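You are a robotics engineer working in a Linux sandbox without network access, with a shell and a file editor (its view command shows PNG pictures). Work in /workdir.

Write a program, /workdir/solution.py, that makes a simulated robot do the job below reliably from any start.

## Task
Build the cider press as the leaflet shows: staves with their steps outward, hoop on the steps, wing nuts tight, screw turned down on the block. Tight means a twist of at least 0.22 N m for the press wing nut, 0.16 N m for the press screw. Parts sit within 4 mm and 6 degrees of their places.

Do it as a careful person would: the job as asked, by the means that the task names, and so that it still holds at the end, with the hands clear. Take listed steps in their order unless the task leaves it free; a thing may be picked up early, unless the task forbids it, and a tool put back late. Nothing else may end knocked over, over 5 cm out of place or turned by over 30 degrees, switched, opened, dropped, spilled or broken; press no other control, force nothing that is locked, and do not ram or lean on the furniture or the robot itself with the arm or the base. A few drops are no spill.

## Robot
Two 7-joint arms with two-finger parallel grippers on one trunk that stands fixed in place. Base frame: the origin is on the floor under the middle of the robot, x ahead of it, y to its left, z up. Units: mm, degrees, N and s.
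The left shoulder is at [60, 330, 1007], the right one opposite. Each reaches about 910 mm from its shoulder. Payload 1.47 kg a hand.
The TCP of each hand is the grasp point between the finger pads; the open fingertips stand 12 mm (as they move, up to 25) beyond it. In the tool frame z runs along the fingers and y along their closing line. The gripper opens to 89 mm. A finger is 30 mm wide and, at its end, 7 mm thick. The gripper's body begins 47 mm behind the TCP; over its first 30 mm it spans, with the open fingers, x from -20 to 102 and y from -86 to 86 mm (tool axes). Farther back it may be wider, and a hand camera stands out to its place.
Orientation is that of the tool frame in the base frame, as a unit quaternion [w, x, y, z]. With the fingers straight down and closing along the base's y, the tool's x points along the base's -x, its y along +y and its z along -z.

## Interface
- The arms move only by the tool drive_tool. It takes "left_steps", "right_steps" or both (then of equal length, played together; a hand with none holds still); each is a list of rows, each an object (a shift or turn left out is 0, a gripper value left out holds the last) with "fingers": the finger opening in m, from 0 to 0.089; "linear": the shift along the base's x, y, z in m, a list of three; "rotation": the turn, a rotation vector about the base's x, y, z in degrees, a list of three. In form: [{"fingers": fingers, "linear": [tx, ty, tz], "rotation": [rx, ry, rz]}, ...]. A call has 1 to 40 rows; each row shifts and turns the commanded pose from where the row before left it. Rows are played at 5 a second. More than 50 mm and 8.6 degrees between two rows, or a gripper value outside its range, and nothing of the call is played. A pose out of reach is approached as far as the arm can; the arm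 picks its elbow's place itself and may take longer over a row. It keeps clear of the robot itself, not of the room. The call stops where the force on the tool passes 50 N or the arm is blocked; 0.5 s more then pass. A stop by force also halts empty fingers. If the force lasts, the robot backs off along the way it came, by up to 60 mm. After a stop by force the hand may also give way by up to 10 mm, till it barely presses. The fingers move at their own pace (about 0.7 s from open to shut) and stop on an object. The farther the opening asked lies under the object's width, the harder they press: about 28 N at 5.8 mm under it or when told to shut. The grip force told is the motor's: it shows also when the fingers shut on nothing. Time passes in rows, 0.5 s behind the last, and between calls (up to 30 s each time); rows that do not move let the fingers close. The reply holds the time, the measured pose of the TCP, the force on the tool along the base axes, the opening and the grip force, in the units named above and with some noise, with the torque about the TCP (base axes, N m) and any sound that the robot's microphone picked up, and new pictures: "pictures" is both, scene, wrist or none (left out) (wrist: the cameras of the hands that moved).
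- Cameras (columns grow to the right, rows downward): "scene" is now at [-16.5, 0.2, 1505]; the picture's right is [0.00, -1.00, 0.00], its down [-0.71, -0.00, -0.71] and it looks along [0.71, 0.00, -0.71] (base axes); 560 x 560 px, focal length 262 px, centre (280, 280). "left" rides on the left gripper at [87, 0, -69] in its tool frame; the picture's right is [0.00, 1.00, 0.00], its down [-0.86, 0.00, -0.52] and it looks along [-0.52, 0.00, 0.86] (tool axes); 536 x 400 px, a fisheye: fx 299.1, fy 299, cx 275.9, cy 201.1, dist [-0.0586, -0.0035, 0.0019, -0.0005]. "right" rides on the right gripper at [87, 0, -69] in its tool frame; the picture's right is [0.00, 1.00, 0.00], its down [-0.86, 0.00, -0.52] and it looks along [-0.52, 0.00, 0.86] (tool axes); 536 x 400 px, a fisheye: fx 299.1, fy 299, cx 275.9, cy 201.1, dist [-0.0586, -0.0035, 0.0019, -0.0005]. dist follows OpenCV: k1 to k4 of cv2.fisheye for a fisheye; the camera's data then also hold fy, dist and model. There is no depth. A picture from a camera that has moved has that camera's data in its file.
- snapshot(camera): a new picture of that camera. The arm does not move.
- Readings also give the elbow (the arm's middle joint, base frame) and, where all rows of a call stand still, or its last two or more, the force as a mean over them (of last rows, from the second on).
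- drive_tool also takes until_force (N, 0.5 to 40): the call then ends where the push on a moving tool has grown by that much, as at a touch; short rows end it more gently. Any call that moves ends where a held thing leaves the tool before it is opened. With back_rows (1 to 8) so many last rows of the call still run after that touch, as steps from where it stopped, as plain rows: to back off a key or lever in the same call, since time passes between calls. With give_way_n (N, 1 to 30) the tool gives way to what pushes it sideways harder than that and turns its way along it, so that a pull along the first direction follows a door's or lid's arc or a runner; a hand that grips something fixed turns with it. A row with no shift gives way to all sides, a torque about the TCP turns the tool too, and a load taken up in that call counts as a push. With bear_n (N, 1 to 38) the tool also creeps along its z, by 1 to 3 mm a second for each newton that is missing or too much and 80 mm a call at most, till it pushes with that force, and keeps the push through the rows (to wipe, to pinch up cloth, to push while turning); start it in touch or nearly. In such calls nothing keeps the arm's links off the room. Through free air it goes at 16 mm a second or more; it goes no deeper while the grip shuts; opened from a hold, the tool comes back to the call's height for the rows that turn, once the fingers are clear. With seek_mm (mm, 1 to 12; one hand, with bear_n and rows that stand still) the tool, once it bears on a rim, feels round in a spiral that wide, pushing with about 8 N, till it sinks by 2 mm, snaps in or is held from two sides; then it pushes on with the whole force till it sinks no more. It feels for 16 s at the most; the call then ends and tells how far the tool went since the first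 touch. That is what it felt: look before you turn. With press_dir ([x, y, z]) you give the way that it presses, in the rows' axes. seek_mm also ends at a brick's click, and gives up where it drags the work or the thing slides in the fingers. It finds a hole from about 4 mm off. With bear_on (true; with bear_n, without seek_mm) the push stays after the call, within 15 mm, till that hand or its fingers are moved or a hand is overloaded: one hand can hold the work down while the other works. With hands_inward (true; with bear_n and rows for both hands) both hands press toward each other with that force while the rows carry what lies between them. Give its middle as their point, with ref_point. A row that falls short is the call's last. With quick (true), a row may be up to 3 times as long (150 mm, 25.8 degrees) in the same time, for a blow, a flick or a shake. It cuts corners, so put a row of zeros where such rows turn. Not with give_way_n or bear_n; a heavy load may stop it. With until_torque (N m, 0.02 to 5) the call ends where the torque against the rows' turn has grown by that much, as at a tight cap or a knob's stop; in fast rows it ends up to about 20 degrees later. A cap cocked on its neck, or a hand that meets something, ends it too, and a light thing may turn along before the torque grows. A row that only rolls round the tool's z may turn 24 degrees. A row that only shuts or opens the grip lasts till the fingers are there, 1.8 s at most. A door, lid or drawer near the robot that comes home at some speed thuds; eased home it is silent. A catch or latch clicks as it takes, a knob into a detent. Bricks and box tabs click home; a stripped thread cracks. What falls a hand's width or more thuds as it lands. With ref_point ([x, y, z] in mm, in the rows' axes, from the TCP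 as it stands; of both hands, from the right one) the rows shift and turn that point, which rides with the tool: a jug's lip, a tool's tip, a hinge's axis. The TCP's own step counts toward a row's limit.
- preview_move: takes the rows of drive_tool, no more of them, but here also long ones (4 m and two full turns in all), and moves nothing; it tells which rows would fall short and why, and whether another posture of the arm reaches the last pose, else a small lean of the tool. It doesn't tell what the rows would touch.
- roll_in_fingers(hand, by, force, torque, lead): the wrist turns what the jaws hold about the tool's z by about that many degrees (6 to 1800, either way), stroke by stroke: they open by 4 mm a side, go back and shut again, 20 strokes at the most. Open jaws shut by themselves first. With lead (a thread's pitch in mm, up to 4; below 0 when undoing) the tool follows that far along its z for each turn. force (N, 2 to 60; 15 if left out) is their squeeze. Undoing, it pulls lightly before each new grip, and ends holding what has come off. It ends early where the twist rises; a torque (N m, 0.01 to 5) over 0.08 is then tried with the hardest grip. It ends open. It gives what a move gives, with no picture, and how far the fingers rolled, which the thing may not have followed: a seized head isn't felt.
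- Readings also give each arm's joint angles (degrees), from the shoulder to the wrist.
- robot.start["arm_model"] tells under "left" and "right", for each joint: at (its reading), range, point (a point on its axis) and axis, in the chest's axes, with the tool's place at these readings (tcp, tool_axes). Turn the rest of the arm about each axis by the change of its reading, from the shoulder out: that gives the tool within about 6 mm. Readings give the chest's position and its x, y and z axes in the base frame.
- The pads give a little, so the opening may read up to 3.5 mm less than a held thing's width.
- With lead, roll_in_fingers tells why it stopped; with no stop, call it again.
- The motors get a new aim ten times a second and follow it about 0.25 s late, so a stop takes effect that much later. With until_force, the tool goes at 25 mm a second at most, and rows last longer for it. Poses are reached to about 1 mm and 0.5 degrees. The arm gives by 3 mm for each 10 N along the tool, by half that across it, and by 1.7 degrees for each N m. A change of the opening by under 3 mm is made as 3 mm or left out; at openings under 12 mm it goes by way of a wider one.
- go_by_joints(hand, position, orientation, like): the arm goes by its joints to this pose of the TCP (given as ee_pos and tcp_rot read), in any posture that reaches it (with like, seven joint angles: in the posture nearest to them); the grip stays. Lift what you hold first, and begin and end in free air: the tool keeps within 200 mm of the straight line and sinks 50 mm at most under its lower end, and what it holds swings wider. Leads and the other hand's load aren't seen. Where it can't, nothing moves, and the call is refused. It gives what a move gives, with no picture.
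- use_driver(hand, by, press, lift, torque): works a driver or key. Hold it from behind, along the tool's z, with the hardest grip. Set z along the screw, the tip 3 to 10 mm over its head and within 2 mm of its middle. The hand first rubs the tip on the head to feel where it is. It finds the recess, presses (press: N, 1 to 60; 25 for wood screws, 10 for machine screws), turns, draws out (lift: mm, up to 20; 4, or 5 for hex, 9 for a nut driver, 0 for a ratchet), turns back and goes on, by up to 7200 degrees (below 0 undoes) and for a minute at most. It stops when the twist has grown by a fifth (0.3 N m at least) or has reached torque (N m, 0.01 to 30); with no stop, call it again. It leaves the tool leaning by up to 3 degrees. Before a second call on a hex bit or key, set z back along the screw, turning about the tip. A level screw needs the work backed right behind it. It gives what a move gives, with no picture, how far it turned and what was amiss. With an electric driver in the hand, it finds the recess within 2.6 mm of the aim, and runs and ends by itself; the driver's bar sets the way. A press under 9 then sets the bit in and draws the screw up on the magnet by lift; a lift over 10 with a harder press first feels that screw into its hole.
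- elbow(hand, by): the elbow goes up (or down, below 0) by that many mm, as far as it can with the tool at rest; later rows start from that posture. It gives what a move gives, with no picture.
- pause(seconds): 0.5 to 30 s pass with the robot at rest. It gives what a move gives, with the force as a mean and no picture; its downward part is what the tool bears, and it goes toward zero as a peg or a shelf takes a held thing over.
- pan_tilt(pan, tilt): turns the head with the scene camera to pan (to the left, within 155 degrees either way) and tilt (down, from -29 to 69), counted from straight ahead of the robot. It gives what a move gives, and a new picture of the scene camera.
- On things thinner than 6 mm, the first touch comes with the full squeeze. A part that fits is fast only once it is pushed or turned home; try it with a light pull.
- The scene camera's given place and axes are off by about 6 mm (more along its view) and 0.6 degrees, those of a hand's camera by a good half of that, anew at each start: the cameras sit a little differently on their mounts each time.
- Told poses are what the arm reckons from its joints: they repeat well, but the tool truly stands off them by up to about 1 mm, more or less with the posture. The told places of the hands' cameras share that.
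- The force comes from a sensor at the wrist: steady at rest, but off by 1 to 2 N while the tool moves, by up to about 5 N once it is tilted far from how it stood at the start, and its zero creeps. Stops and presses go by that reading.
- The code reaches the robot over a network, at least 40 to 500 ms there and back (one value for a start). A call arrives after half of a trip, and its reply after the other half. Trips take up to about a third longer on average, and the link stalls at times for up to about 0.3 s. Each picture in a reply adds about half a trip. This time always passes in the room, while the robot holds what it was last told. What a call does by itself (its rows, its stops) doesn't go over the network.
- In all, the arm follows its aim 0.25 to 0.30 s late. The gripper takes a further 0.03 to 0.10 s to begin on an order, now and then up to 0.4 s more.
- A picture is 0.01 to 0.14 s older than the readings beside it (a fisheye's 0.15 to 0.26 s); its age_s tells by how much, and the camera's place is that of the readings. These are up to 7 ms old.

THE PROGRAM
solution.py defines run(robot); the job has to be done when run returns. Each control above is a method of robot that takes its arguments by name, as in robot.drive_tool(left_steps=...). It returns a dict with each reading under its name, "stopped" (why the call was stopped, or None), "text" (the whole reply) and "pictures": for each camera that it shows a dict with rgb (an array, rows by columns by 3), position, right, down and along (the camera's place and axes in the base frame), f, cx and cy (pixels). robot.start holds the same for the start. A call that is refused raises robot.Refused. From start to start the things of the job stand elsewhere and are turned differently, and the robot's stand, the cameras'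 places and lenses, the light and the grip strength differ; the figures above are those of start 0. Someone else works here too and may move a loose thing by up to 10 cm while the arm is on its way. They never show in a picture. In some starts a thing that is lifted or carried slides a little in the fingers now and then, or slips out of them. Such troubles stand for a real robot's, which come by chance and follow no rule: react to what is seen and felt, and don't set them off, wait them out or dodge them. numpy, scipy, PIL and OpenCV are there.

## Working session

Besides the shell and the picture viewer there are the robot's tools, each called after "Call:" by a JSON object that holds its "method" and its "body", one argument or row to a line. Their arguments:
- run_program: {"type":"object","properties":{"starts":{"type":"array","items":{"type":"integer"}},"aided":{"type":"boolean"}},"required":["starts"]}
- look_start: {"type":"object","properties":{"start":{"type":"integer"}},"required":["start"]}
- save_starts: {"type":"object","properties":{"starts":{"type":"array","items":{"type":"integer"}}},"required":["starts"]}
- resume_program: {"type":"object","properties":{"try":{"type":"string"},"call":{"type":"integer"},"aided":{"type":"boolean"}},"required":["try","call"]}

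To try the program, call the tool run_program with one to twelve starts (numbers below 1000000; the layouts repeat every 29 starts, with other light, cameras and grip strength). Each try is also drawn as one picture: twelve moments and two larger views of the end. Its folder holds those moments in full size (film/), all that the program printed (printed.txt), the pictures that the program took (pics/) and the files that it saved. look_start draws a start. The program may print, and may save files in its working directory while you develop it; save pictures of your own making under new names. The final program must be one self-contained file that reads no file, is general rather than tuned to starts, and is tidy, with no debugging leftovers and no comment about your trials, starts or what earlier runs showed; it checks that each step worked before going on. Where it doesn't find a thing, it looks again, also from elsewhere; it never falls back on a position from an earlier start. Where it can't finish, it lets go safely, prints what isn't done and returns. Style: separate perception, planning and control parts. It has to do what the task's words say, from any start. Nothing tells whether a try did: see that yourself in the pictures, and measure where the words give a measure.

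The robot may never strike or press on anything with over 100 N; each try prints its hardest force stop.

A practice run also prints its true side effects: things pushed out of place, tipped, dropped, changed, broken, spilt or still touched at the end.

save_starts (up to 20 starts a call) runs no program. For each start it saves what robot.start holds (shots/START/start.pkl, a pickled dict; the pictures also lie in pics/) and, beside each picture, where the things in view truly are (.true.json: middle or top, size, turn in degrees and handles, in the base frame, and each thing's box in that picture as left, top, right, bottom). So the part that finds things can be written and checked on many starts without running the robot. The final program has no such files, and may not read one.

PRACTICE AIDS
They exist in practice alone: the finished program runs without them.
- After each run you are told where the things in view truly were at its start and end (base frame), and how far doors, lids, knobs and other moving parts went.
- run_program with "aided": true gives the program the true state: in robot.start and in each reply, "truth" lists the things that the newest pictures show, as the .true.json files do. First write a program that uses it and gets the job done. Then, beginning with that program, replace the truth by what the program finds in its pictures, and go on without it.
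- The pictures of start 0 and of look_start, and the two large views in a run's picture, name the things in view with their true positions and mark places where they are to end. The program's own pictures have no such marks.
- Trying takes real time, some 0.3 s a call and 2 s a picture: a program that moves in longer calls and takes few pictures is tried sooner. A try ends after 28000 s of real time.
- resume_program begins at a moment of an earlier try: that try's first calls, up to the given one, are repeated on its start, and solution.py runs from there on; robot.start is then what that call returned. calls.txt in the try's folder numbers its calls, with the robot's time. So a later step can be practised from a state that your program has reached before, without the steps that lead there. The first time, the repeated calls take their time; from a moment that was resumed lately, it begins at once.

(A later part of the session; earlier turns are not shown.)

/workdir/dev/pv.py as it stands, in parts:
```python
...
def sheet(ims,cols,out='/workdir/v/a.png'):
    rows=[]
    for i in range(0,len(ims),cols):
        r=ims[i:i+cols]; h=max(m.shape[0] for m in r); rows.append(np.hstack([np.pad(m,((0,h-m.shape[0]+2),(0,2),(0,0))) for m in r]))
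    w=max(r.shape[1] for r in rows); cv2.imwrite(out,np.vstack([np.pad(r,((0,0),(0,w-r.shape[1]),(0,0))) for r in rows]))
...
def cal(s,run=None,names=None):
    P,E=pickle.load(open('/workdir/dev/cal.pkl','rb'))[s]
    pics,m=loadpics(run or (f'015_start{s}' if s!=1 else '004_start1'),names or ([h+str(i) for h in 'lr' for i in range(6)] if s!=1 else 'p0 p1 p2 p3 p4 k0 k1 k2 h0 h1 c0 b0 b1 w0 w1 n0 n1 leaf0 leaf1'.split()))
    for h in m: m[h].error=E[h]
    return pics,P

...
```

```bash
cd /workdir && cat src/c_camera.py src/d_calibrate.py dev/pv.py
```

```text
# ======================================================================================
# Perception: pictures, and fitting a shape's edges to them
# ======================================================================================

GAMMA = 2.2


class Mount:
    """What is learnt about one camera: its error of place and its colour cast."""

    def __init__(self):
        self.told = np.eye(4)       # the camera in the tool frame, as the robot tells it
        self.error = np.eye(4)      # the true camera in the frame of the told one
        self.table = None           # the table's colour


class Picture:
    """One picture with its lens and its place."""

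    def __init__(self, data, mount, opening=None):
        self.light = cv2.GaussianBlur((np.asarray(data['rgb'], np.float32) / 255) ** GAMMA, (0, 0), 0.6)
        self.mount, self.opening = mount, opening
        self.told = shift(*data['position'])
        axes = np.column_stack([data['right'], data['down'], data['along']])
        self.told[:3, :3] = Rotation.from_matrix(axes).as_matrix()
        self.focal = np.array([data['f'], data.get('fy', data['f'])])
        self.centre = np.array([data['cx'], data['cy']])
        self.fisheye = data.get('dist') if data.get('model') == 'fisheye' else None
        self.size = np.array(self.light.shape[1::-1])
        self._colours = None

    @property
    def pose(self):
        return self.told @ self.mount.error

    @property
    def tool(self):
        return self.told @ inverse(self.mount.told)

    def lens(self, points):
        """Pixels of points that are given in the camera's frame."""
        if self.fisheye is None:
            return points[..., :2] / np.maximum(points[..., 2:], 1) * self.focal + self.centre
        off = np.hypot(points[..., 0], points[..., 1]) + 1e-9
        angle = np.minimum(np.arctan2(off, points[..., 2]), 1.5)
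        bent = angle * np.polyval([*self.fisheye[::-1], 1], angle ** 2)
        return points[..., :2] * (bent / off)[..., None] * self.focal + self.centre

    def project(self, points):
        return self.lens(carry(inverse(self.pose), points))

    def rays(self, pixels):
        """Unit rays through pixels, in the camera's frame."""
        flat = (pixels - self.centre) / self.focal
        bent = np.linalg.norm(flat, axis=-1, keepdims=True) + 1e-9
        angle = np.arctan(bent) if self.fisheye is None else bent
        for _ in range(0 if self.fisheye is None else 6):
            angle = bent / np.polyval([*self.fisheye[::-1], 1], angle ** 2)
        return np.concatenate([flat / bent * np.sin(angle), np.cos(angle)], -1)

    def shows(self, pixels, border=4):
        inside = ((pixels > border) & (pixels < self.size - 1 - border)).all(-1)
        return inside if self.fisheye is None else inside & (np.linalg.norm(pixels - self.size / 2, axis=-1) < 285)

    def hand(self):
        """The camera's own gripper, as a (shape, pose) in the way of its view."""
        return [] if self.opening is None else [(gripper(self.opening), self.tool)]

    def tints(self):
        """Per pixel: the log ratios of red and blue to green, and the log brightness."""
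        logs = np.log(self.light + 0.004) / GAMMA
        return np.dstack([logs[..., 0] - logs[..., 1], logs[..., 2] - logs[..., 1], logs.mean(-1)])

    def colours(self):
        """How much each pixel looks like each stuff (0 to 1), and where the view is 'free'."""
        if self._colours is None:
            red, blue, bright = np.moveaxis(self.tints() - np.float32([*self.mount.table, 0]), -1, 0)
            table = ramp(np.hypot(red, 0.7 * blue), 0.1, 0.05)
            around = [cv2.resize(cv2.GaussianBlur(cv2.resize(a, None, fx=0.25, fy=0.25, interpolation=cv2.INTER_AREA),
                                                  (0, 0), 10), tuple(self.size))
                      for a in ((table + 1e-3) * bright, table + 1e-3)]
            bright = bright - around[0] / around[1]
            warm = ramp(red, 0.1, 0.2) * ramp(blue - 0.15 * red, -0.07, -0.2)
            painted = ramp(red, 0.4, 0.6) * (1 - warm)
            plain = (1 - warm) * (1 - painted)
            grid = np.stack(np.meshgrid(*[np.arange(0.0, n + 7, 8) for n in self.size]), -1)
            eye = self.mount.told @ self.mount.error
            rays = self.rays(grid).reshape(-1, 3) @ eye[:3, :3].T
            free = np.isinf(gripper(self.opening).hit(eye[:3, 3], rays)[0]).reshape(grid.shape[:2]) & self.shows(grid, -9)
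            free = np.kron(cv2.erode(free.astype(np.uint8), np.ones((3, 3))), np.ones((8, 8), np.float32))
            self._colours = {
                'table': table, 'wood': warm, 'brass': warm * ramp(blue + red, 0.05, -0.1), 'red': painted,
                'dark': plain * ramp(0.8 * np.clip(red + blue, 0, 0.4) - bright, 0.6, 0.9),
                'steel': plain * ramp(bright + 0.7 * np.clip(red + blue, 0, 0.25), 0.2, 0.4),
                'free': free[4:4 + self.size[1], 4:4 + self.size[0]].copy()}
        return self._colours


def ramp(value, none, full):
    return np.clip((value - none) / (full - none), 0, 1)


def sample(image, pixels):
    pixels = pixels.astype(np.float32)
    return cv2.remap(image, pixels[..., 0], pixels[..., 1], cv2.INTER_LINEAR, borderMode=cv2.BORDER_REPLICATE)


class Outline:
    """The edges of a shape that one picture should show, and where they are found in it."""
    PACE = 0.5

    def __init__(self, picture, shape, pose, blockers=(), spacing=2.5):
        self.picture = picture
        local = inverse(picture.pose) @ pose
        eye = inverse(local)[:3, 3]
        points, along = shape.edges(eye, spacing * np.linalg.norm(eye - shape.middle) / picture.focal[0])
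        self.points, self.along = points, along
        pixels, normal, length = self.project(local)
        far = np.linalg.norm(points - eye, axis=1)
        rays = picture.rays(np.vstack([pixels + k * normal for k in (0, -0.7, 0.7, -2.5, 2.5)]))
        count = len(points)
        depth, stuff = (a.reshape(3, count) for a in shape.hit(eye, rays[:3 * count] @ local[:3, :3]))
        depth = np.minimum(depth, 1e5)
        crease = np.abs(depth[1] + depth[2] - 2 * far) > 0.25 * far / picture.focal[0]
        crease = depth[1:].max(0) == 1e5 if shape.plain else crease | (stuff[1] != stuff[2])
        keep = (depth[0] > far - 0.5) & crease & picture.shows(pixels)
        keep &= length * far > 0.08 * picture.focal[0]
        for other, other_pose in blockers:
            back = inverse(other_pose) @ picture.pose
            hidden = other.hit(back[:3, 3], rays[3 * count:] @ back[:3, :3].T)[0].reshape(2, count)
            keep &= hidden.min(0) > far - 6
        self.keep = keep
        self.points, self.along = points[keep], along[keep]
        self.found = self.normal = np.zeros((keep.sum(), 2))
        self.strength = np.zeros(keep.sum())

    def project(self, local):
        """Pixels, edge normals and pixels per mm of edge, for a pose in the camera's frame."""
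        pixels = self.picture.lens(carry(local, self.points))
        run = (self.picture.lens(carry(local, self.points + 0.1 * self.along)) - pixels) / 0.1
        length = np.linalg.norm(run, axis=1) + 1e-9
        return pixels, run[:, ::-1] * [1, -1] / length[:, None], length

    def scan(self, local, reach):
        """Colour contrast along each edge normal, out to `reach` pixels either way."""
        self.found, self.normal, _ = self.project(local)
        steps = np.arange(-reach - 0.5, reach + 0.51, self.PACE)
        lines = self.found[:, None] + steps[:, None] * self.normal[:, None]
        run = self.normal[:, None, ::-1] * [1, -1]
        light = sum(sample(self.picture.light, lines + k * run) for k in (-1, 0, 1)) / 3
        slope = np.linalg.norm(light[:, 2:] - light[:, :-2], axis=-1)
        return slope * 100 / GAMMA / (light.mean((1, 2))[:, None] + 0.15 ** GAMMA * 2)

    def match(self, local, reach):
        """Moves each edge point onto the clearest edge near it."""
        slope = self.scan(local, reach)
        steps = np.arange(-reach, reach + 0.01, self.PACE)[1:-1]
        before, here, after = slope[:, :-2], slope[:, 1:-1], slope[:, 2:]
        peak = (here > before) & (here >= after)
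        best = (peak * np.sqrt(here) * np.exp(-1.5 * (steps / reach) ** 2)).argmax(1)
        before, here, after, peak = (a[np.arange(len(best)), best] for a in (before, here, after, peak))
        fine = np.clip((before - after) / np.minimum(2 * (before - 2 * here + after), -1e-6), -1, 1)
        self.found = self.found + (steps[best] + self.PACE * fine)[:, None] * self.normal
        self.strength = peak * np.clip((here - 3) / 9, 0, 1)

    def misses(self, local):
        return ((self.picture.lens(carry(local, self.points)) - self.found) * self.normal).sum(1)


class Fit:
    """Finds the numbers x for which outlines lie best on their pictures' edges.

    place(x) gives each outline's pose in its camera's frame, and spread is how far from 0
    each number is expected to lie.
    """

    def __init__(self, outlines, place, spread):
        self.used = [k for k, outline in enumerate(outlines) if len(outline.points) > 3]
        self.outlines, self.place = outlines, place
        self.spread = np.array(spread, float)
        self.x, self.error = np.zeros(len(spread)), self.spread
        self.support = self.count = 0

    def each(self, x):
        poses = self.place(x)
        return [(self.outlines[k], poses[k]) for k in self.used]

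    def misses(self, x):
        return np.concatenate([outline.misses(pose) for outline, pose in self.each(x)])

    def slopes(self):
        here = self.misses(self.x)
        return here, np.column_stack([(self.misses(self.x + 0.01 * unit) - here) / 0.01
                                      for unit in np.eye(len(self.x))])

    def search(self, reach=14):
        """Tries many values within the spread for the one with most contrast under the edges."""
        if self.used:
            contrast = np.vstack([outline.scan(pose, reach) for outline, pose in self.each(self.x)])
            contrast = np.sqrt(np.minimum(contrast, 30))
            slopes = self.slopes()[1]
            some = np.arange(0, len(slopes), 1 + len(slopes) // 400)
            dice, best = np.random.default_rng(0), np.zeros(len(self.x))
            for share in (1.0, 0.3):
                tries = np.vstack([best, best + dice.normal(size=(2500, len(best))) * self.spread * share])
                at = np.rint((tries @ slopes[some].T + reach) / Outline.PACE).astype(int)
                score = contrast[some, np.clip(at, 0, contrast.shape[1] - 1)].mean(1)
                best = tries[(score - 0.02 * ((tries / self.spread) ** 2).sum(1)).argmax()]
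            self.x = self.x + best
        return self

    def settle(self, reaches=(3, 2.5, 2, 2)):
        """Robust least squares; a reach of 0 keeps the edges that were matched before."""
        for reach in reaches if self.used else ():
            for outline, pose in self.each(self.x) if reach else ():
                outline.match(pose, reach)
            strength = np.concatenate([self.outlines[k].strength for k in self.used])
            misses, slopes = self.slopes()
            step = np.zeros(len(self.x))
            for scale in (2.0, 1.0, 0.6, 0.6):
                weight = strength / (1 + ((misses + slopes @ step) / scale) ** 2)
                normal = slopes.T @ (slopes * weight[:, None]) + np.diag(self.spread ** -2)
                step = -np.linalg.solve(normal, slopes.T @ (weight * misses) + self.x / self.spread ** 2)
            self.x = self.x + step
            self.error = np.sqrt(np.diag(np.linalg.inv(normal)))
            self.count = len(strength)
            self.support = np.mean(strength * (np.abs(misses + slopes @ step) < 0.9))
        return self


def learn_table_colour(pictures):
    """The commonest tint in the middle of a camera's pictures is the table's."""
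    for mount in {id(p.mount): p.mount for p in pictures}.values():
        tints = np.vstack([p.tints()[20:240:3, 60:-60:3, :2].reshape(-1, 2) for p in pictures if p.mount is mount])
        mount.table = np.median(tints, axis=0)
        for _ in range(5):
            mount.table = np.median(tints[np.linalg.norm(tints - mount.table, axis=1) < 0.1], axis=0)


def small_move(x):
    return shift(*x[:3]) @ spin(*x[3:6])


def calibrate(pictures, press):
    """Finds the hand cameras' errors of place, and with them the true pose of the press.

    Each picture shows the press, which stands still, and the fingers, which ride with the camera.
    """
    mounts = list({id(p.mount): p.mount for p in pictures}.values())
    on_press, on_hand = [], []
    for picture in pictures:
        back = inverse(picture.pose)
        for group, shape, pose, blockers, spread, enough in (
                (on_press, PRESS, press, picture.hand(), [4, 4, 4, 0.4, 0.4, 0.4], 200),
                (on_hand, fingers(picture.opening), picture.tool, [], [3, 3, 3, 0.05, 0.05, 0.05], 60)):
            outline = Outline(picture, shape, pose, blockers)
            fit = Fit([outline], lambda x: [back @ nudged(pose, x)], spread).search(reach=28).settle()
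            if fit.support > 0.6 and fit.count > enough:
                group.append(outline)
    if any(sum(o.picture.mount is mount for o in group) < 2 for mount in mounts for group in (on_press, on_hand)):
        return None

    def unpack(x):
        errors = {id(m): small_move(x[4 + 6 * k:]) for k, m in enumerate(mounts)}
        return nudged(press, np.r_[x[:3], 0, 0, x[3]]), errors, x[4 + 6 * len(mounts):].reshape(-1, 3)

    def place(x):
        pose, errors, wobble = unpack(x)
        return ([inverse(moved(o.picture.told, w) @ errors[id(o.picture.mount)]) @ pose
                 for o, w in zip(on_press, wobble)]
                + [inverse(o.picture.mount.told @ errors[id(o.picture.mount)]) for o in on_hand])

    spread = [30, 30, 30, 10] + [5, 5, 5, 0.6, 0.6, 0.6] * len(mounts) + [0.15] * 3 * len(on_press)
    fit = Fit(on_press + on_hand, place, spread).settle((0, 0, 0, 0))
    pose, errors, _ = unpack(fit.x)
    for mount in mounts:
        mount.error = errors[id(mount)]
    return pose
# dev helpers on top of the src modules
import glob,pickle,json,sys,time
for f in sorted(glob.glob('/workdir/src/[a-z]_*.py')): exec(compile(open(f).read(),f,'exec'))
np.set_printoptions(suppress=True,precision=2,linewidth=170)
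def toolpose(rd,h):
    q=rd[h+'_tcp_rot']; T=shift(*rd[h+'_ee_pos']); T[:3,:3]=Rotation.from_quat(list(q[1:])+[q[0]]).as_matrix(); return T
def loadpics(run,names):
    mounts={'left':Mount(),'right':Mount()}; out={}; acc={'left':[],'right':[]}
    for n in names:
        d=pickle.load(open(f'/workdir/runs/{run}/{n}.pkl','rb')); rd=d['read']
        h=min(('left','right'),key=lambda h:np.linalg.norm(np.array(rd[h+'_ee_pos'])-d['pic']['position']))
        p=Picture(d['pic'],mounts[h],rd[h+'_grip_width']); p.h=h; p.truth=d.get('truth'); p.raw=d['pic']['rgb']; out[n]=p; acc[h].append(inverse(toolpose(rd,h))@p.told)
    for h in acc:
        if acc[h]:
            m=shift(*np.median([a[:3,3] for a in acc[h]],0)); m[:3,:3]=Rotation.from_matrix([a[:3,:3] for a in acc[h]]).mean().as_matrix(); mounts[h].told=m
    return out,mounts
def draw(items,scale=4,pad=12,maxs=520):
    "items: list of (outline, local pose) of one picture"
    pic=items[0][0].picture; px=np.vstack([o.project(l)[0] for o,l in items if len(o.points)] or [np.array([[268.,200]])])
    lo=np.maximum(px.min(0)-pad,0).astype(int); hi=np.minimum(px.max(0)+pad,pic.size).astype(int); scale=min(scale,maxs/(hi-lo).max())
    im=np.clip(pic.raw,0,255).astype(np.uint8)[lo[1]:hi[1],lo[0]:hi[0],::-1]; im=cv2.resize(im,None,fx=scale,fy=scale,interpolation=cv2.INTER_CUBIC)
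    for o,l in items:
        if not len(o.points): continue
        good=(np.abs(o.misses(l))<.9)&(o.strength>.3)
        for p,g in zip(o.project(l)[0],good): cv2.circle(im,tuple(np.rint(((p-lo+.5)*scale-.5)*8).astype(int)),7,(255,255,0) if g else (255,0,255),-1,cv2.LINE_AA,3)
    return im
def sheet(ims,cols,out='/workdir/v/a.png'):
    rows=[]
    for i in range(0,len(ims),cols):
        r=ims[i:i+cols]; h=max(m.shape[0] for m in r); rows.append(np.hstack([np.pad(m,((0,h-m.shape[0]+2),(0,2),(0,0))) for m in r]))
    w=max(r.shape[1] for r in rows); cv2.imwrite(out,np.vstack([np.pad(r,((0,0),(0,w-r.shape[1]),(0,0))) for r in rows]))
ZSD=30
def six(x): return shift(*x[:3])@spin(*x[3:6])
def bundle(pics,mounts,P0,verbose=False,fingers=False):
    outs=[];ps=[]
    for p in pics:
        o=Outline(p,PRESS,P0,p.hand()); L=inverse(p.pose)
        if len(o.points)<150: continue
        f=Fit([o],lambda x:[L@nudged(P0,x)],[4,4,3,.4,.4,.4]).search().settle()
        if verbose: print(f.x,f.support,f.count)
        if f.support>.5: outs.append(o);ps.append(p)
    n=len(ps)
    def place(x):
        P=nudged(P0,[x[0],x[1],x[2],0,0,x[3]]); E={'left':six(x[4:10]),'right':six(x[10:16])}
        return [inverse(moved(p.told,x[16+3*k:19+3*k])@E[p.h])@P for k,p in enumerate(ps)]
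    f=Fit(outs,place,[30,30,ZSD,10]+[3,3,3,.5,.5,.5]*2+[.1]*(3*n)).settle((0,0,0,2,2))
    x=f.x; mounts['left'].error=six(x[4:10]); mounts['right'].error=six(x[10:16]); P=nudged(P0,[x[0],x[1],x[2],0,0,x[3]])
    return P,f
def dimfit(make,prm,groups,free=(3,3,.01,.01,.01,3),it=5,show=True,reach=(4,3,2.5,2,2,2,2),jit=.4,sd=3.):
    """groups: list of [pose, pictures, blockers]; fits shape numbers prm (dict) and poses"""
    keys=list(prm); v=np.array([prm[k] for k in keys],float); nk=len(keys); mk=lambda v: make(**dict(zip(keys,v)))
    npic=sum(len(g[1]) for g in groups); J=np.zeros((npic,3))
    for r in reach[:it]:
        S=mk(v); dS=[mk(v+1e-3*u) for u in np.eye(nk)]; A=[];b=[];w=[];items=[];k=0
        for gi,g in enumerate(groups):
            for p in g[1]:
                P=moved(g[0],J[k]); o=Outline(p,S,P,p.hand()+list(g[2]),spacing=2.0137); L=inverse(p.pose)@P
                if len(o.points)>3:
                    o.match(L,r); m=o.misses(L); eye=inverse(L)[:3,3]; step=2.0137*np.linalg.norm(eye-S.middle)/p.focal[0]; M=np.zeros((len(m),nk+6*len(groups)+3*npic)); pts=o.points
                    for j,s in enumerate(dS):
                        q=s.edges(eye,step)[0]
                        if len(q)==len(o.keep) and np.abs(q[o.keep]-pts).max()<.1: o.points=q[o.keep]; M[:,j]=(o.misses(L)-m)/1e-3
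                    o.points=pts
                    for j in range(6): M[:,nk+6*gi+j]=(o.misses(inverse(p.pose)@nudged(P,1e-3*np.eye(6)[j]))-m)/1e-3
                    M[:,nk+6*len(groups)+3*k:][:,:3]=M[:,nk+6*gi:][:,:3]
                    A.append(M);b.append(m);w.append(o.strength);items.append((o,L))
                k+=1
        A=np.vstack(A);b=np.concatenate(b);w=np.concatenate(w); pr=np.r_[[sd]*nk,list(free)*len(groups),[jit/3]*(3*npic)]**-2.; d=np.zeros(A.shape[1]); x0=np.r_[np.zeros(nk+6*len(groups)),J.ravel()]
        for sc in (2,1,.6,.6):
            ww=w/(1+((b+A@d)/sc)**2); N=A.T@(A*ww[:,None])+np.diag(pr); d=-np.linalg.solve(N,A.T@(ww*b)+pr*x0)
        v=v+d[:nk]; J+=d[nk+6*len(groups):].reshape(-1,3)
        for gi,g in enumerate(groups): g[0]=nudged(g[0],d[nk+6*gi:][:6])
    e=np.sqrt(np.diag(np.linalg.inv(N)))
    print(', '.join(f'{k}={a:.2f}({b_:.2f})' for k,a,b_ in zip(keys,v,e)),'support',np.mean(w*(np.abs(b)<.9)).round(2))
    return dict(zip(keys,v)),items
def cal(s,run=None,names=None):
    P,E=pickle.load(open('/workdir/dev/cal.pkl','rb'))[s]
    pics,m=loadpics(run or (f'015_start{s}' if s!=1 else '004_start1'),names or ([h+str(i) for h in 'lr' for i in range(6)] if s!=1 else 'p0 p1 p2 p3 p4 k0 k1 k2 h0 h1 c0 b0 b1 w0 w1 n0 n1 leaf0 leaf1'.split()))
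    for h in m: m[h].error=E[h]
    return pics,P

def classes(p):
    c=p.colours(); im=sum(c[k][...,None]*np.array(v) for k,v in dict(table=(0,70,0),wood=(0,110,200),brass=(0,140,50),red=(0,0,255),dark=(255,0,0),steel=(255,255,255)).items())
    return np.clip(im*(.35+.65*c['free'][...,None]),0,255).astype(np.uint8)
```

```bash
cd /workdir && cat dev/lib0.py dev/lib1.py dev/e12.py dev/t5.py dev/t3.py dev/kin.py; cat dev/e11.py dev/e6.py dev/e7.py dev/e9.py dev/e10.py
```

```text
import numpy as np, pickle, cv2, json
from scipy.spatial.transform import Rotation as Rot
def q2R(q): return Rot.from_quat([q[1],q[2],q[3],q[0]]).as_matrix()
def R2q(R):
    q=Rot.from_matrix(R).as_quat(); return [float(q[3]),float(q[0]),float(q[1]),float(q[2])]
DOWN=np.diag([-1.,1,-1])
def Rz(a): return Rot.from_euler('z',a,degrees=True).as_matrix()
def Ry(a): return Rot.from_euler('y',a,degrees=True).as_matrix()
def Rx(a): return Rot.from_euler('x',a,degrees=True).as_matrix()
def tool(yaw=0,pitch=0): return Rz(yaw)@Ry(-pitch)@DOWN
class B:
    def __init__(s,robot):
        s.r=robot; s.last=robot.start; s.n=0; s.pics=[]
    def pose(s,h): return np.array(s.last[h+'_ee_pos'],float), q2R(s.last[h+'_tcp_rot'])
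    def rows(s,h,p,R,step=40,rstep=8,fingers=None):
        p0,R0=s.pose(h); d=np.array(p,float)-p0; rv=Rot.from_matrix(R@R0.T).as_rotvec(degrees=True)
        n=int(max(1,np.ceil(np.linalg.norm(d)/step),np.ceil(np.linalg.norm(rv)/rstep)))
        rows=[{'linear':list(d/n/1000),'rotation':list(rv/n)} for _ in range(n)]
        if fingers is not None: rows[0]['fingers']=fingers/1000
        return rows
    def drive(s,h,rows,**k):
        for i in range(0,len(rows),40):
            s.last=s.r.drive_tool(**{h+'_steps':rows[i:i+40]},**k)
            if s.last['stopped']: print('STOP',s.last['stopped']); break
        return s.last
    def move(s,h,p,R,step=40,fingers=None,**k):
        s.drive(h,s.rows(h,p,R,step,fingers=fingers),**k)
        p1,R1=s.pose(h)
        print(h,'to',np.round(p,1),'err',np.round(p1-p,1),round(np.degrees(Rot.from_matrix(R@R1.T).magnitude()),2),s.last[h+'_joint angles'],s.last[h+'_contact_force'])
    def snap(s,cam,name):
        r=s.r.snapshot(camera=cam); p=r['pictures'][cam]
        pickle.dump({'pic':p,'truth':r.get('truth'),'read':{k:v for k,v in s.last.items() if k not in('pictures',)}},open(f'{name}.pkl','wb'))
        cv2.imwrite(f'{name}.png',p['rgb'][:,:,::-1])
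        if 0:
            t=r['truth']; t=t['things'] if isinstance(t,dict) else t
            print(name,[(x['name'],x['centre'],x['size'],x.get('yaw')) for x in t if x['name']!='oak stave'])
        return r
    def look(s,h,target,dist,yaw,pitch,name):
        R=tool(yaw,pitch); al=R@np.array([-.517,0,.856]); c=np.array(target,float)-dist*al
        s.move(h,c-R@np.array([87,0,-69.]),R); s.r.pause(seconds=0.5); return s.snap(h,name)
def T(az,tilt,roll=0):
    a,t=np.radians([az,tilt]); z=np.array([np.sin(t)*np.cos(a),np.sin(t)*np.sin(a),-np.cos(t)]); x=np.array([np.cos(t)*np.cos(a),np.cos(t)*np.sin(a),np.sin(t)])
    return np.column_stack([x,np.cross(z,x),z])@Rz(roll)
SH={'left':np.array([60,330,1007.]),'right':np.array([60,-330,1007.])}
def stretch(h,p,R):
    v=np.array(p)-247*R[:,2]-SH[h]; a=v@R[:,2]; return np.hypot(a,np.linalg.norm(v-a*R[:,2])-76)
CAMP=np.array([87,0,-69.]); CAMA=np.array([-.517,0,.856])
def viewpose(target,dist,az,tilt):
    R=T(az,tilt); return np.array(target,float)-dist*(R@CAMA)-R@CAMP,R
def view(b,h,target,dist,az,tilt,name):
    p,R=viewpose(target,dist,az,tilt); print(name,'stretch',round(stretch(h,p,R)))
    b.move(h,p,R); b.r.pause(seconds=0.5); return b.snap(h,name)
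def flip(b,h):
    s=1 if h=='left' else -1
    b.last=b.r.go_by_joints(hand=h,position=[480,s*400,1100],orientation=R2q(T(0,20)),like=[0,-10,0,90,0,100,0])
    print(b.last['text'])
np.set_printoptions(suppress=True,linewidth=160,precision=2)
def dirv(a): return np.array([np.cos(np.radians(a)),np.sin(np.radians(a)),0])
Z=np.array([0,0,1.])
def tip(w):
    y=w/2-9; return 59.1+np.sqrt(55**2-y*y)+61-150
def show(b,h,tag,p=None,R=None):
    L=b.last; p1,R1=b.pose(h)
    print(tag,'t',L['time'],'p',p1 if p is None else p1-p,'r' ,'' if R is None else Rot.from_matrix(R1@R.T).as_rotvec(degrees=True),'F',L[h+'_contact_force'],'M',L[h+'_wrist_torque'],'w',L[h+'_grip_width'],L[h+'_grasp_force'],L['stopped'] or '')
    extra=[l for l in L['text'].split('\n') if not l.startswith(('left','right','time','chest','head'))]
    if extra: print('   ',extra)
def wait(b,s=.5): b.last=b.r.pause(seconds=s)
def grip(b,h,w): b.drive(h,[{'fingers':w/1000}])
def rel(b,h,d,n=1,rot=(0,0,0),**k): b.drive(h,[{'linear':list(np.array(d,float)/n/1000),'rotation':list(np.array(rot,float)/n)} for _ in range(n)],**k)
def settle(b,h,p,R,n=2):
    for i in range(n):
        b.drive(h,b.rows(h,p,R)+[{}]); show(b,h,'  settle',p,R)
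exec_marker=None
class Arm:
    def __init__(s,b,h):
        s.b=b;s.h=h;s.sync()
    def sync(s): s.p,s.R=s.b.pose(s.h)
    def pose(s): return s.b.pose(s.h)
    def path(s,way,step=40,rstep=8,fingers=None,rest=0,**k):
        rows=[];poses=[(s.p,s.R)]
        for p,R in way:
            p=np.array(p,float);p0,R0=poses[-1]; d=p-p0; rv=Rot.from_matrix(R@R0.T).as_rotvec(degrees=True)
            n=int(max(1,np.ceil(np.linalg.norm(d)/step-1e-6),np.ceil(np.linalg.norm(rv)/rstep-1e-6)))
            for i in range(1,n+1):
                rows.append({'linear':list(d/n/1000),'rotation':list(rv/n)}); poses.append((p0+d*i/n,Rot.from_rotvec(rv*i/n,degrees=True).as_matrix()@R0))
        for i in range(rest): rows.append({}); poses.append(poses[-1])
        if fingers is not None: rows[0]['fingers']=fingers/1000
        for i in range(0,len(rows),40):
            s.b.last=s.b.r.drive_tool(**{s.h+'_steps':rows[i:i+40]},**k)
            if s.b.last['stopped']:
                import re
                m=re.search(r'row (\d+)',s.b.last['stopped'])
                if m:
                    j=i+int(m.group(1)); (p0,R0),(p1,R1)=poses[j-1],poses[j]; d=p1-p0; pm,Rm=s.pose()
                    if np.linalg.norm(d)>1e-3 and np.allclose(R0,R1): s.p=p0+d*((pm-p0)@d)/(d@d); s.R=R0
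                    else: s.sync()
                else: s.sync()
                return False
        s.p,s.R=poses[-1]
        if 'bear_n' in k: s.p=s.pose()[0]
        return True
    def go(s,p,R=None,**k): return s.path([(p,s.R if R is None else R)],**k)
    def by(s,d,**k): return s.go(s.p+np.array(d,float),**k)
    def grip(s,w): s.b.last=s.b.r.drive_tool(**{s.h+'_steps':[{'fingers':w/1000}]})
    def swing(s,p,R,like=(0,10,0,100,0,50,0)):
        s.b.last=s.b.r.go_by_joints(hand=s.h,position=list(map(float,p)),orientation=R2q(R),like=list(like)); s.p,s.R=np.array(p,float),R
    def show(s,tag,p=None,R=None): show(s.b,s.h,tag,s.p if p is None else p,s.R if R is None else R); 
    def at(s,tag): show(s.b,s.h,tag,None,s.R); print('     q',s.b.last[s.h+'_joint angles'])
def tcp_for(tipc,R,w): return np.array(tipc,float)-tip(w)*R[:,2]
def turn(A,P,ang,dz=0,**k):
    n=int(np.ceil(abs(ang)/8)); p,R=A.p,A.R; P=np.array([P[0],P[1],0.])
    return A.path([(P+Rz(ang*i/n)@(p-P)+Z*dz*i/n,Rz(ang*i/n)@R) for i in range(1,n+1)],**k)
def roll(A,ang,per=22,pre=(),post=(),**k):
    n=int(np.ceil(abs(ang)/per)); z=A.R[:,2]
    rows=list(pre)+[{'rotation':list(z*ang/n)} for i in range(n)]+list(post)
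    A.b.last=A.b.r.drive_tool(**{A.h+'_steps':rows},**k)
    if A.b.last['stopped']:
        rv=Rot.from_matrix(A.pose()[1]@A.R.T).as_rotvec(degrees=True)@z; ang=(rv-ang/2+180)%360-180+ang/2
    A.R=A.R@Rz(ang); return ang
def run(robot):
    b=B(robot); flip(b,'left'); flip(b,'right'); b.snap('scene','s')
    for h,s in (('left',1),('right',-1)):
        A=Arm(b,h)
        for i,(t,d,az,ti) in enumerate([((640,400,740),390,10,31),((850,330,740),390,0,42),((745,0,780),345,15,60),((745,0,780),340,-25,45),((745,0,780),350,-60,55),((590,60,740),390,-30,31)]):
            p,R=viewpose((t[0],s*t[1],t[2]),d,s*az,ti); A.go(p,R,step=48,rest=1); b.snap(h,f'{h[0]}{i}'); print(h,i,p,round(stretch(h,p,R)),b.last[h+'_joint angles'],A.pose()[0]-p)
        A.go([480,s*400,1100],T(0,20),step=48)
exec(open('/workdir/dev/pv.py').read())
ims=[]
for s,ks in ((0,'l0 r0 l1'),(5,'l0 r0 r3'),(8,'l0 r0 l5'),(3,'r1 l2 l4')):
    pics,P=cal(s); learn_table_colour(list(pics.values())); t=time.time()
    ims+=[classes(pics[k]) for k in ks.split()]; print(pics['l0'].mount.table,pics['r0'].mount.table,time.time()-t)
sheet(ims,3)
exec(open('/workdir/dev/pv.py').read())
C={}
for s in (0,2,3,4,5,6,7,8,1):
    pics,m=loadpics(f'015_start{s}',[h+str(i) for h in 'lr' for i in range(6)]) if s!=1 else loadpics('004_start1','p0 p1 p2 p3 p4 k0 k1 k2 h0 h1 c0 b0 b1 w0 w1 n0 n1'.split()); t=time.time()
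    P=calibrate(list(pics.values()),shift(745,10,740))
    print(s,P[:3,3],round(heading(P),2),[np.r_[m[h].error[:3,3],turn_between(np.eye(4),m[h].error)] for h in m],round(time.time()-t,1)); C[s]=(P,{h:m[h].error for h in m})
pickle.dump(C,open('dev/cal.pkl','wb'))
import numpy as np, pickle
from scipy.spatial.transform import Rotation as Rot
exec(open('/workdir/dev/lib0.py').read())
ST=pickle.load(open('/workdir/shots/0/start.pkl','rb'))
def rodr(a,t):
    K=np.array([[0,-a[2],a[1]],[a[2],0,-a[0]],[-a[1],a[0],0]]); return np.eye(3)+np.sin(t)*K+(1-np.cos(t))*K@K
class Kin:
    def __init__(s,h):
        m=ST['arm_model'][h]; s.at=np.array(m['at']); s.rng=np.array(m['range']); s.pt=np.array(m['point'])+[0,0,1007]; s.ax=np.array(m['axis']); s.ax/=np.linalg.norm(s.ax,axis=1)[:,None]
        s.tcp=np.array(m['tcp'])+[0,0,1007]; s.R0=np.array(m['tool_axes']).T
    def fk(s,q):
        R=np.eye(3);t=np.zeros(3);P=[];A=[]
        for i in range(7):
            P.append(R@s.pt[i]+t);A.append(R@s.ax[i]); r=rodr(s.ax[i],np.radians(q[i]-s.at[i])); t=t+R@(s.pt[i]-r@s.pt[i]); R=R@r
        return R@s.tcp+t,R@s.R0,np.array(P),np.array(A)
    def ik(s,p,R,q,w=None):
        q=np.array(q,float)
        for it in range(80):
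            p1,R1,P,A=s.fk(q); e=np.r_[(p-p1)/300,Rot.from_matrix(R@R1.T).as_rotvec()]
            if np.linalg.norm(e)<1e-4: return q
            J=np.vstack([np.cross(A,p1-P).T/300,A.T]); d=J.T@np.linalg.solve(J@J.T+1e-4*np.eye(6),e); d*=min(1,.3/abs(d).max())
            q=np.clip(q+np.degrees(d),s.rng[:,0]+3,s.rng[:,1]-3)
        return None
K={h:Kin(h) for h in('left','right')}
def allik(h,p,R,n=60):
    rs=np.random.RandomState(0); out=[]
    for i in range(n):
        q=K[h].ik(np.array(p,float),R,rs.uniform([-60,0,-90,30,-150,-60,-170],[90,80,90,120,150,150,170]))
        if q is not None: out.append(q)
    return out
def run(robot):
    b=B(robot); flip(b,'left'); flip(b,'right'); A=Arm(b,'left')
    r=robot.preview_move(left_steps=[{'linear':[.1,-.1,-.15],'rotation':[0,0,80]},{'linear':[.3,-.2,0],'rotation':[0,0,-80]},{'linear':[.1,0,0]}]); print({k:v for k,v in r.items() if k!='pictures'})
    r=robot.preview_move(left_steps=[{'linear':[.05,-.1,-.15],'rotation':[0,0,80]},{'rotation':[0,0,80]},{'rotation':[0,0,80]}]); print({k:v for k,v in r.items() if k!='pictures'})
    r=robot.preview_move(left_steps=[{'linear':[.05,-.1,-.15],'rotation':[0,0,80]}]); print({k:v for k,v in r.items() if k!='pictures'})
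    yaw=-2; R=T(90+yaw,20); top=np.array([549,250,866.])+3.5*dirv(yaw); p=tcp_for(top-13*Z,R,7)
    A.go(p+60*Z,R,fingers=22,rest=1); b.snap('left','a0'); A.go(p,step=20,until_force=5); A.grip(0); A.by([0,0,40],step=10); A.by([0,0,110]); b.snap('left','a1')
    R=T(0,20); top=np.array([745,9.8+66.5,900.]); p=tcp_for(top-13*Z,R,7)
    A.path([([600,150,1030],R),([700,60,1000],R),(p+[-30,-10,40],R),(p+3*Z,R)]); b.snap('left','a2')
    for d in [(0,0),(1,0),(-1,0),(2,0),(-2,0),(3,0),(-3,0),(0,1),(0,-1),(0,2),(0,-2),(0,3),(0,-3),(1.5,1.5),(-1.5,-1.5),(0,0)]:
        A.go(p+[d[0],d[1],3]); t=b.last['time']; A.by([0,0,-12],step=2,until_force=4); A.show(str(d)+' %.1f'%(b.last['time']-t),p); A.go([A.p[0],A.p[1],p[2]+3])
    b.snap('left','a3')
    for d in [(3,0),(-3,2),(0,-3.5)]:
        A.go(p+[d[0],d[1],1.5]); t=b.last['time']
        A.path([],rest=2,bear_n=8,seek_mm=5,press_dir=[0,0,-1]); A.show('seek'+str(d)+' %.1f'%(b.last['time']-t),p); A.sync(); A.go([A.p[0],A.p[1],p[2]+3],step=10)
    b.snap('left','a4')
def run(robot):
    b=B(robot); L=Arm(b,'left'); A=Arm(b,'right'); C=np.array([745,9.8,0]); P=C+[0,-122,0]
    A.by([0,0,-1],rest=2); A.at('press')
    for i in range(4):
        turn(A,P,-16,0,rest=2); A.at('turn')
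    b.snap('left','t0')
    A.by([0,0,3],step=1,until_force=3); A.at('pull'); A.by([0,0,-3],step=1,until_force=3); A.at('back')
    A.grip(44); A.at('open'); b.snap('left','t1'); b.snap('right','t2')
    A.by([0,0,40]); b.snap('left','t3'); b.snap('right','t4')
def run(robot):
    b=B(robot); L=Arm(b,'left'); A=Arm(b,'right'); C=np.array([745,9.8,0]); P=C+[0,-122,0]
    R=T(17,15,31); zt=986
    A.go(tcp_for(P+(zt+30)*Z,R,12),R,fingers=44); A.go(tcp_for(P+zt*Z,R,12),step=10); A.grip(13); A.at('fork'); b.snap('left','u0')
    got=roll(A,69,per=12,until_torque=.15); A.at(f'roll {got}')
    for i in range(14):
        got=roll(A,-180,pre=[{'fingers':.044}]); zt-=.6; A.go(tcp_for(P+zt*Z,R,12)); A.grip(13); A.at('fork')
        got=roll(A,180,per=15,until_torque=.15); A.at(f'roll {got}')
        if i%2==0 or got<170: b.snap('left',f'u{i+1}')
        if got<170: break
def run(robot):
    b=B(robot); L=Arm(b,'left'); A=Arm(b,'right'); C=np.array([745,9.8,0])
    L.go(L.p+[-100,150,120],T(-20,60)); 
    s=np.array([704.2,-396.3,749]); R=T(-71,33); g=tcp_for(s+86*Z+6*dirv(-71),R,21)
    A.by([-40,-40,40]); A.go(g+100*Z,R); b.snap('right','s0'); A.go(g,step=20,until_force=4); A.grip(0); A.at('grip'); A.by([0,0,50],step=10); A.at('up'); b.snap('right','s1'); A.by([0,0,200])
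    Q=Rz(71+26); R=Q@R; d=Q@(g-s); print(stretch('right',C+d+975*Z,R))
    A.path([([640,-150,1105],Rz(-40)@R),([660,-10,1085],R),(C+d+970*Z,R)]); A.go(C+d+959*Z,rest=1); A.show('hover'); b.snap('right','s2')
    view(b,'left',C+990*Z,260,-45,100,'s3')
    A.by([0,0,-50],step=2,until_force=4); A.at('down'); print(A.pose()[0]-d); b.snap('left','s4')
def run(robot):
    b=B(robot); L=Arm(b,'left'); A=Arm(b,'right'); P=np.array([745,9.8,0])
    def rep(t):
        l=b.last; p,R=A.pose(); F=np.array(l['right_contact_force']); M=np.array(l['right_wrist_torque'])
        print(t,l['time'],'az',round(np.degrees(np.arctan2(R[1,0],R[0,0])),1),'F',F,'M',M,'axial',round(M[2]+np.cross(p-P,F)[2]/1000,3),l['right_grip_width'],l['right_grasp_force'],[x[:60] for x in l['text'].split('\n') if not x.startswith(('left','right','time','chest','head'))])
    A.grip(50); rep('open'); b.snap('left','x0')
    R=T(26,26); zt=1020.5-9; gap=27
    def spot(): return tcp_for(P+zt*Z+4*dirv(26),R,gap)
    print(stretch('right',spot(),R))
    A.go(spot(),R); A.grip(gap); got=roll(A,100,per=15,until_torque=.15); rep(got); b.snap('left','x1')
    for i in range(22):
        A.grip(89); A.by([0,0,18]); got=roll(A,-180); zt-=1.2; A.go(spot()); A.grip(gap); rep('fork')
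        got=roll(A,180,per=15,until_torque=.15); rep(got)
        if i%2==0 or got<170: b.snap('left',f'x{i+2}')
        if got<170: break
    print(b.last['right_joint angles'])
```

View /workdir/start0/pics/000_scene.png

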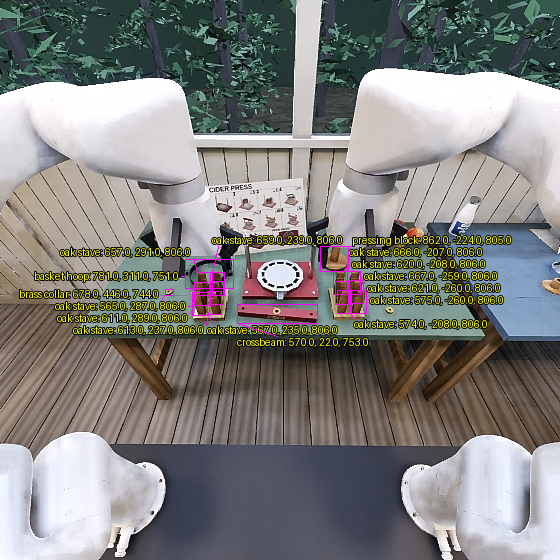

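```bash
cd /workdir && cat > dev/t6.py <<'E'
exec(open('/workdir/dev/pv.py').read())
pics,P=cal(5)
sheet([pics[k].raw[:,:,::-1].astype(np.uint8) for k in 'l0 l1 l2 l3 l4 l5 r0 r1 r2 r3 r4 r5'.split()],3)
for t in pics['r0'].truth if isinstance(pics['r0'].truth,list) else pics['r0'].truth['things']: print({k:v for k,v in t.items() if k in('name','centre','yaw','size')})
E
python3 dev/t6.py
```

```text
{'name': 'oak stave', 'centre': [546.0, 287.0, 806.0], 'size': [28.0, 14.0, 120.0], 'yaw': -82.0}
{'name': 'oak stave', 'centre': [592.0, 293.0, 806.0], 'size': [28.0, 14.0, 120.0], 'yaw': -82.0}
{'name': 'oak stave', 'centre': [637.0, 300.0, 806.0], 'size': [28.0, 14.0, 120.0], 'yaw': -82.0}
{'name': 'oak stave', 'centre': [554.0, 235.0, 806.0], 'size': [28.0, 14.0, 120.0], 'yaw': -82.0}
{'name': 'oak stave', 'centre': [599.0, 242.0, 806.0], 'size': [28.0, 14.0, 120.0], 'yaw': -82.0}
{'name': 'oak stave', 'centre': [645.0, 249.0, 806.0], 'size': [28.0, 14.0, 120.0], 'yaw': -82.0}
{'name': 'oak stave', 'centre': [572.0, -191.0, 806.0], 'size': [28.0, 14.0, 120.0], 'yaw': -112.0}
{'name': 'oak stave', 'centre': [615.0, -208.0, 806.0], 'size': [28.0, 14.0, 120.0], 'yaw': -112.0}
{'name': 'oak stave', 'centre': [658.0, -226.0, 806.0], 'size': [28.0, 14.0, 120.0], 'yaw': -112.0}
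{'name': 'oak stave', 'centre': [553.0, -239.0, 806.0], 'size': [28.0, 14.0, 120.0], 'yaw': -112.0}
{'name': 'oak stave', 'centre': [595.0, -256.0, 806.0], 'size': [28.0, 14.0, 120.0], 'yaw': -112.0}
{'name': 'oak stave', 'centre': [638.0, -274.0, 806.0], 'size': [28.0, 14.0, 120.0], 'yaw': -112.0}
{'name': 'basket hoop', 'centre': [853.0, 333.0, 751.0], 'size': [204.0, 154.0, 22.0], 'yaw': -70.0}
{'name': 'pressing block', 'centre': [775.0, -220.0, 805.0], 'size': [119.0, 119.0, 130.0], 'yaw': -86.0}
{'name': 'crossbeam', 'centre': [562.0, 21.0, 753.0], 'size': [284.0, 36.0, 26.0], 'yaw': -93.0}
{'name': 'brass collar', 'centre': [681.0, 438.0, 744.0], 'size': [26.0, 26.0, 8.0], 'yaw': -108.0}
```

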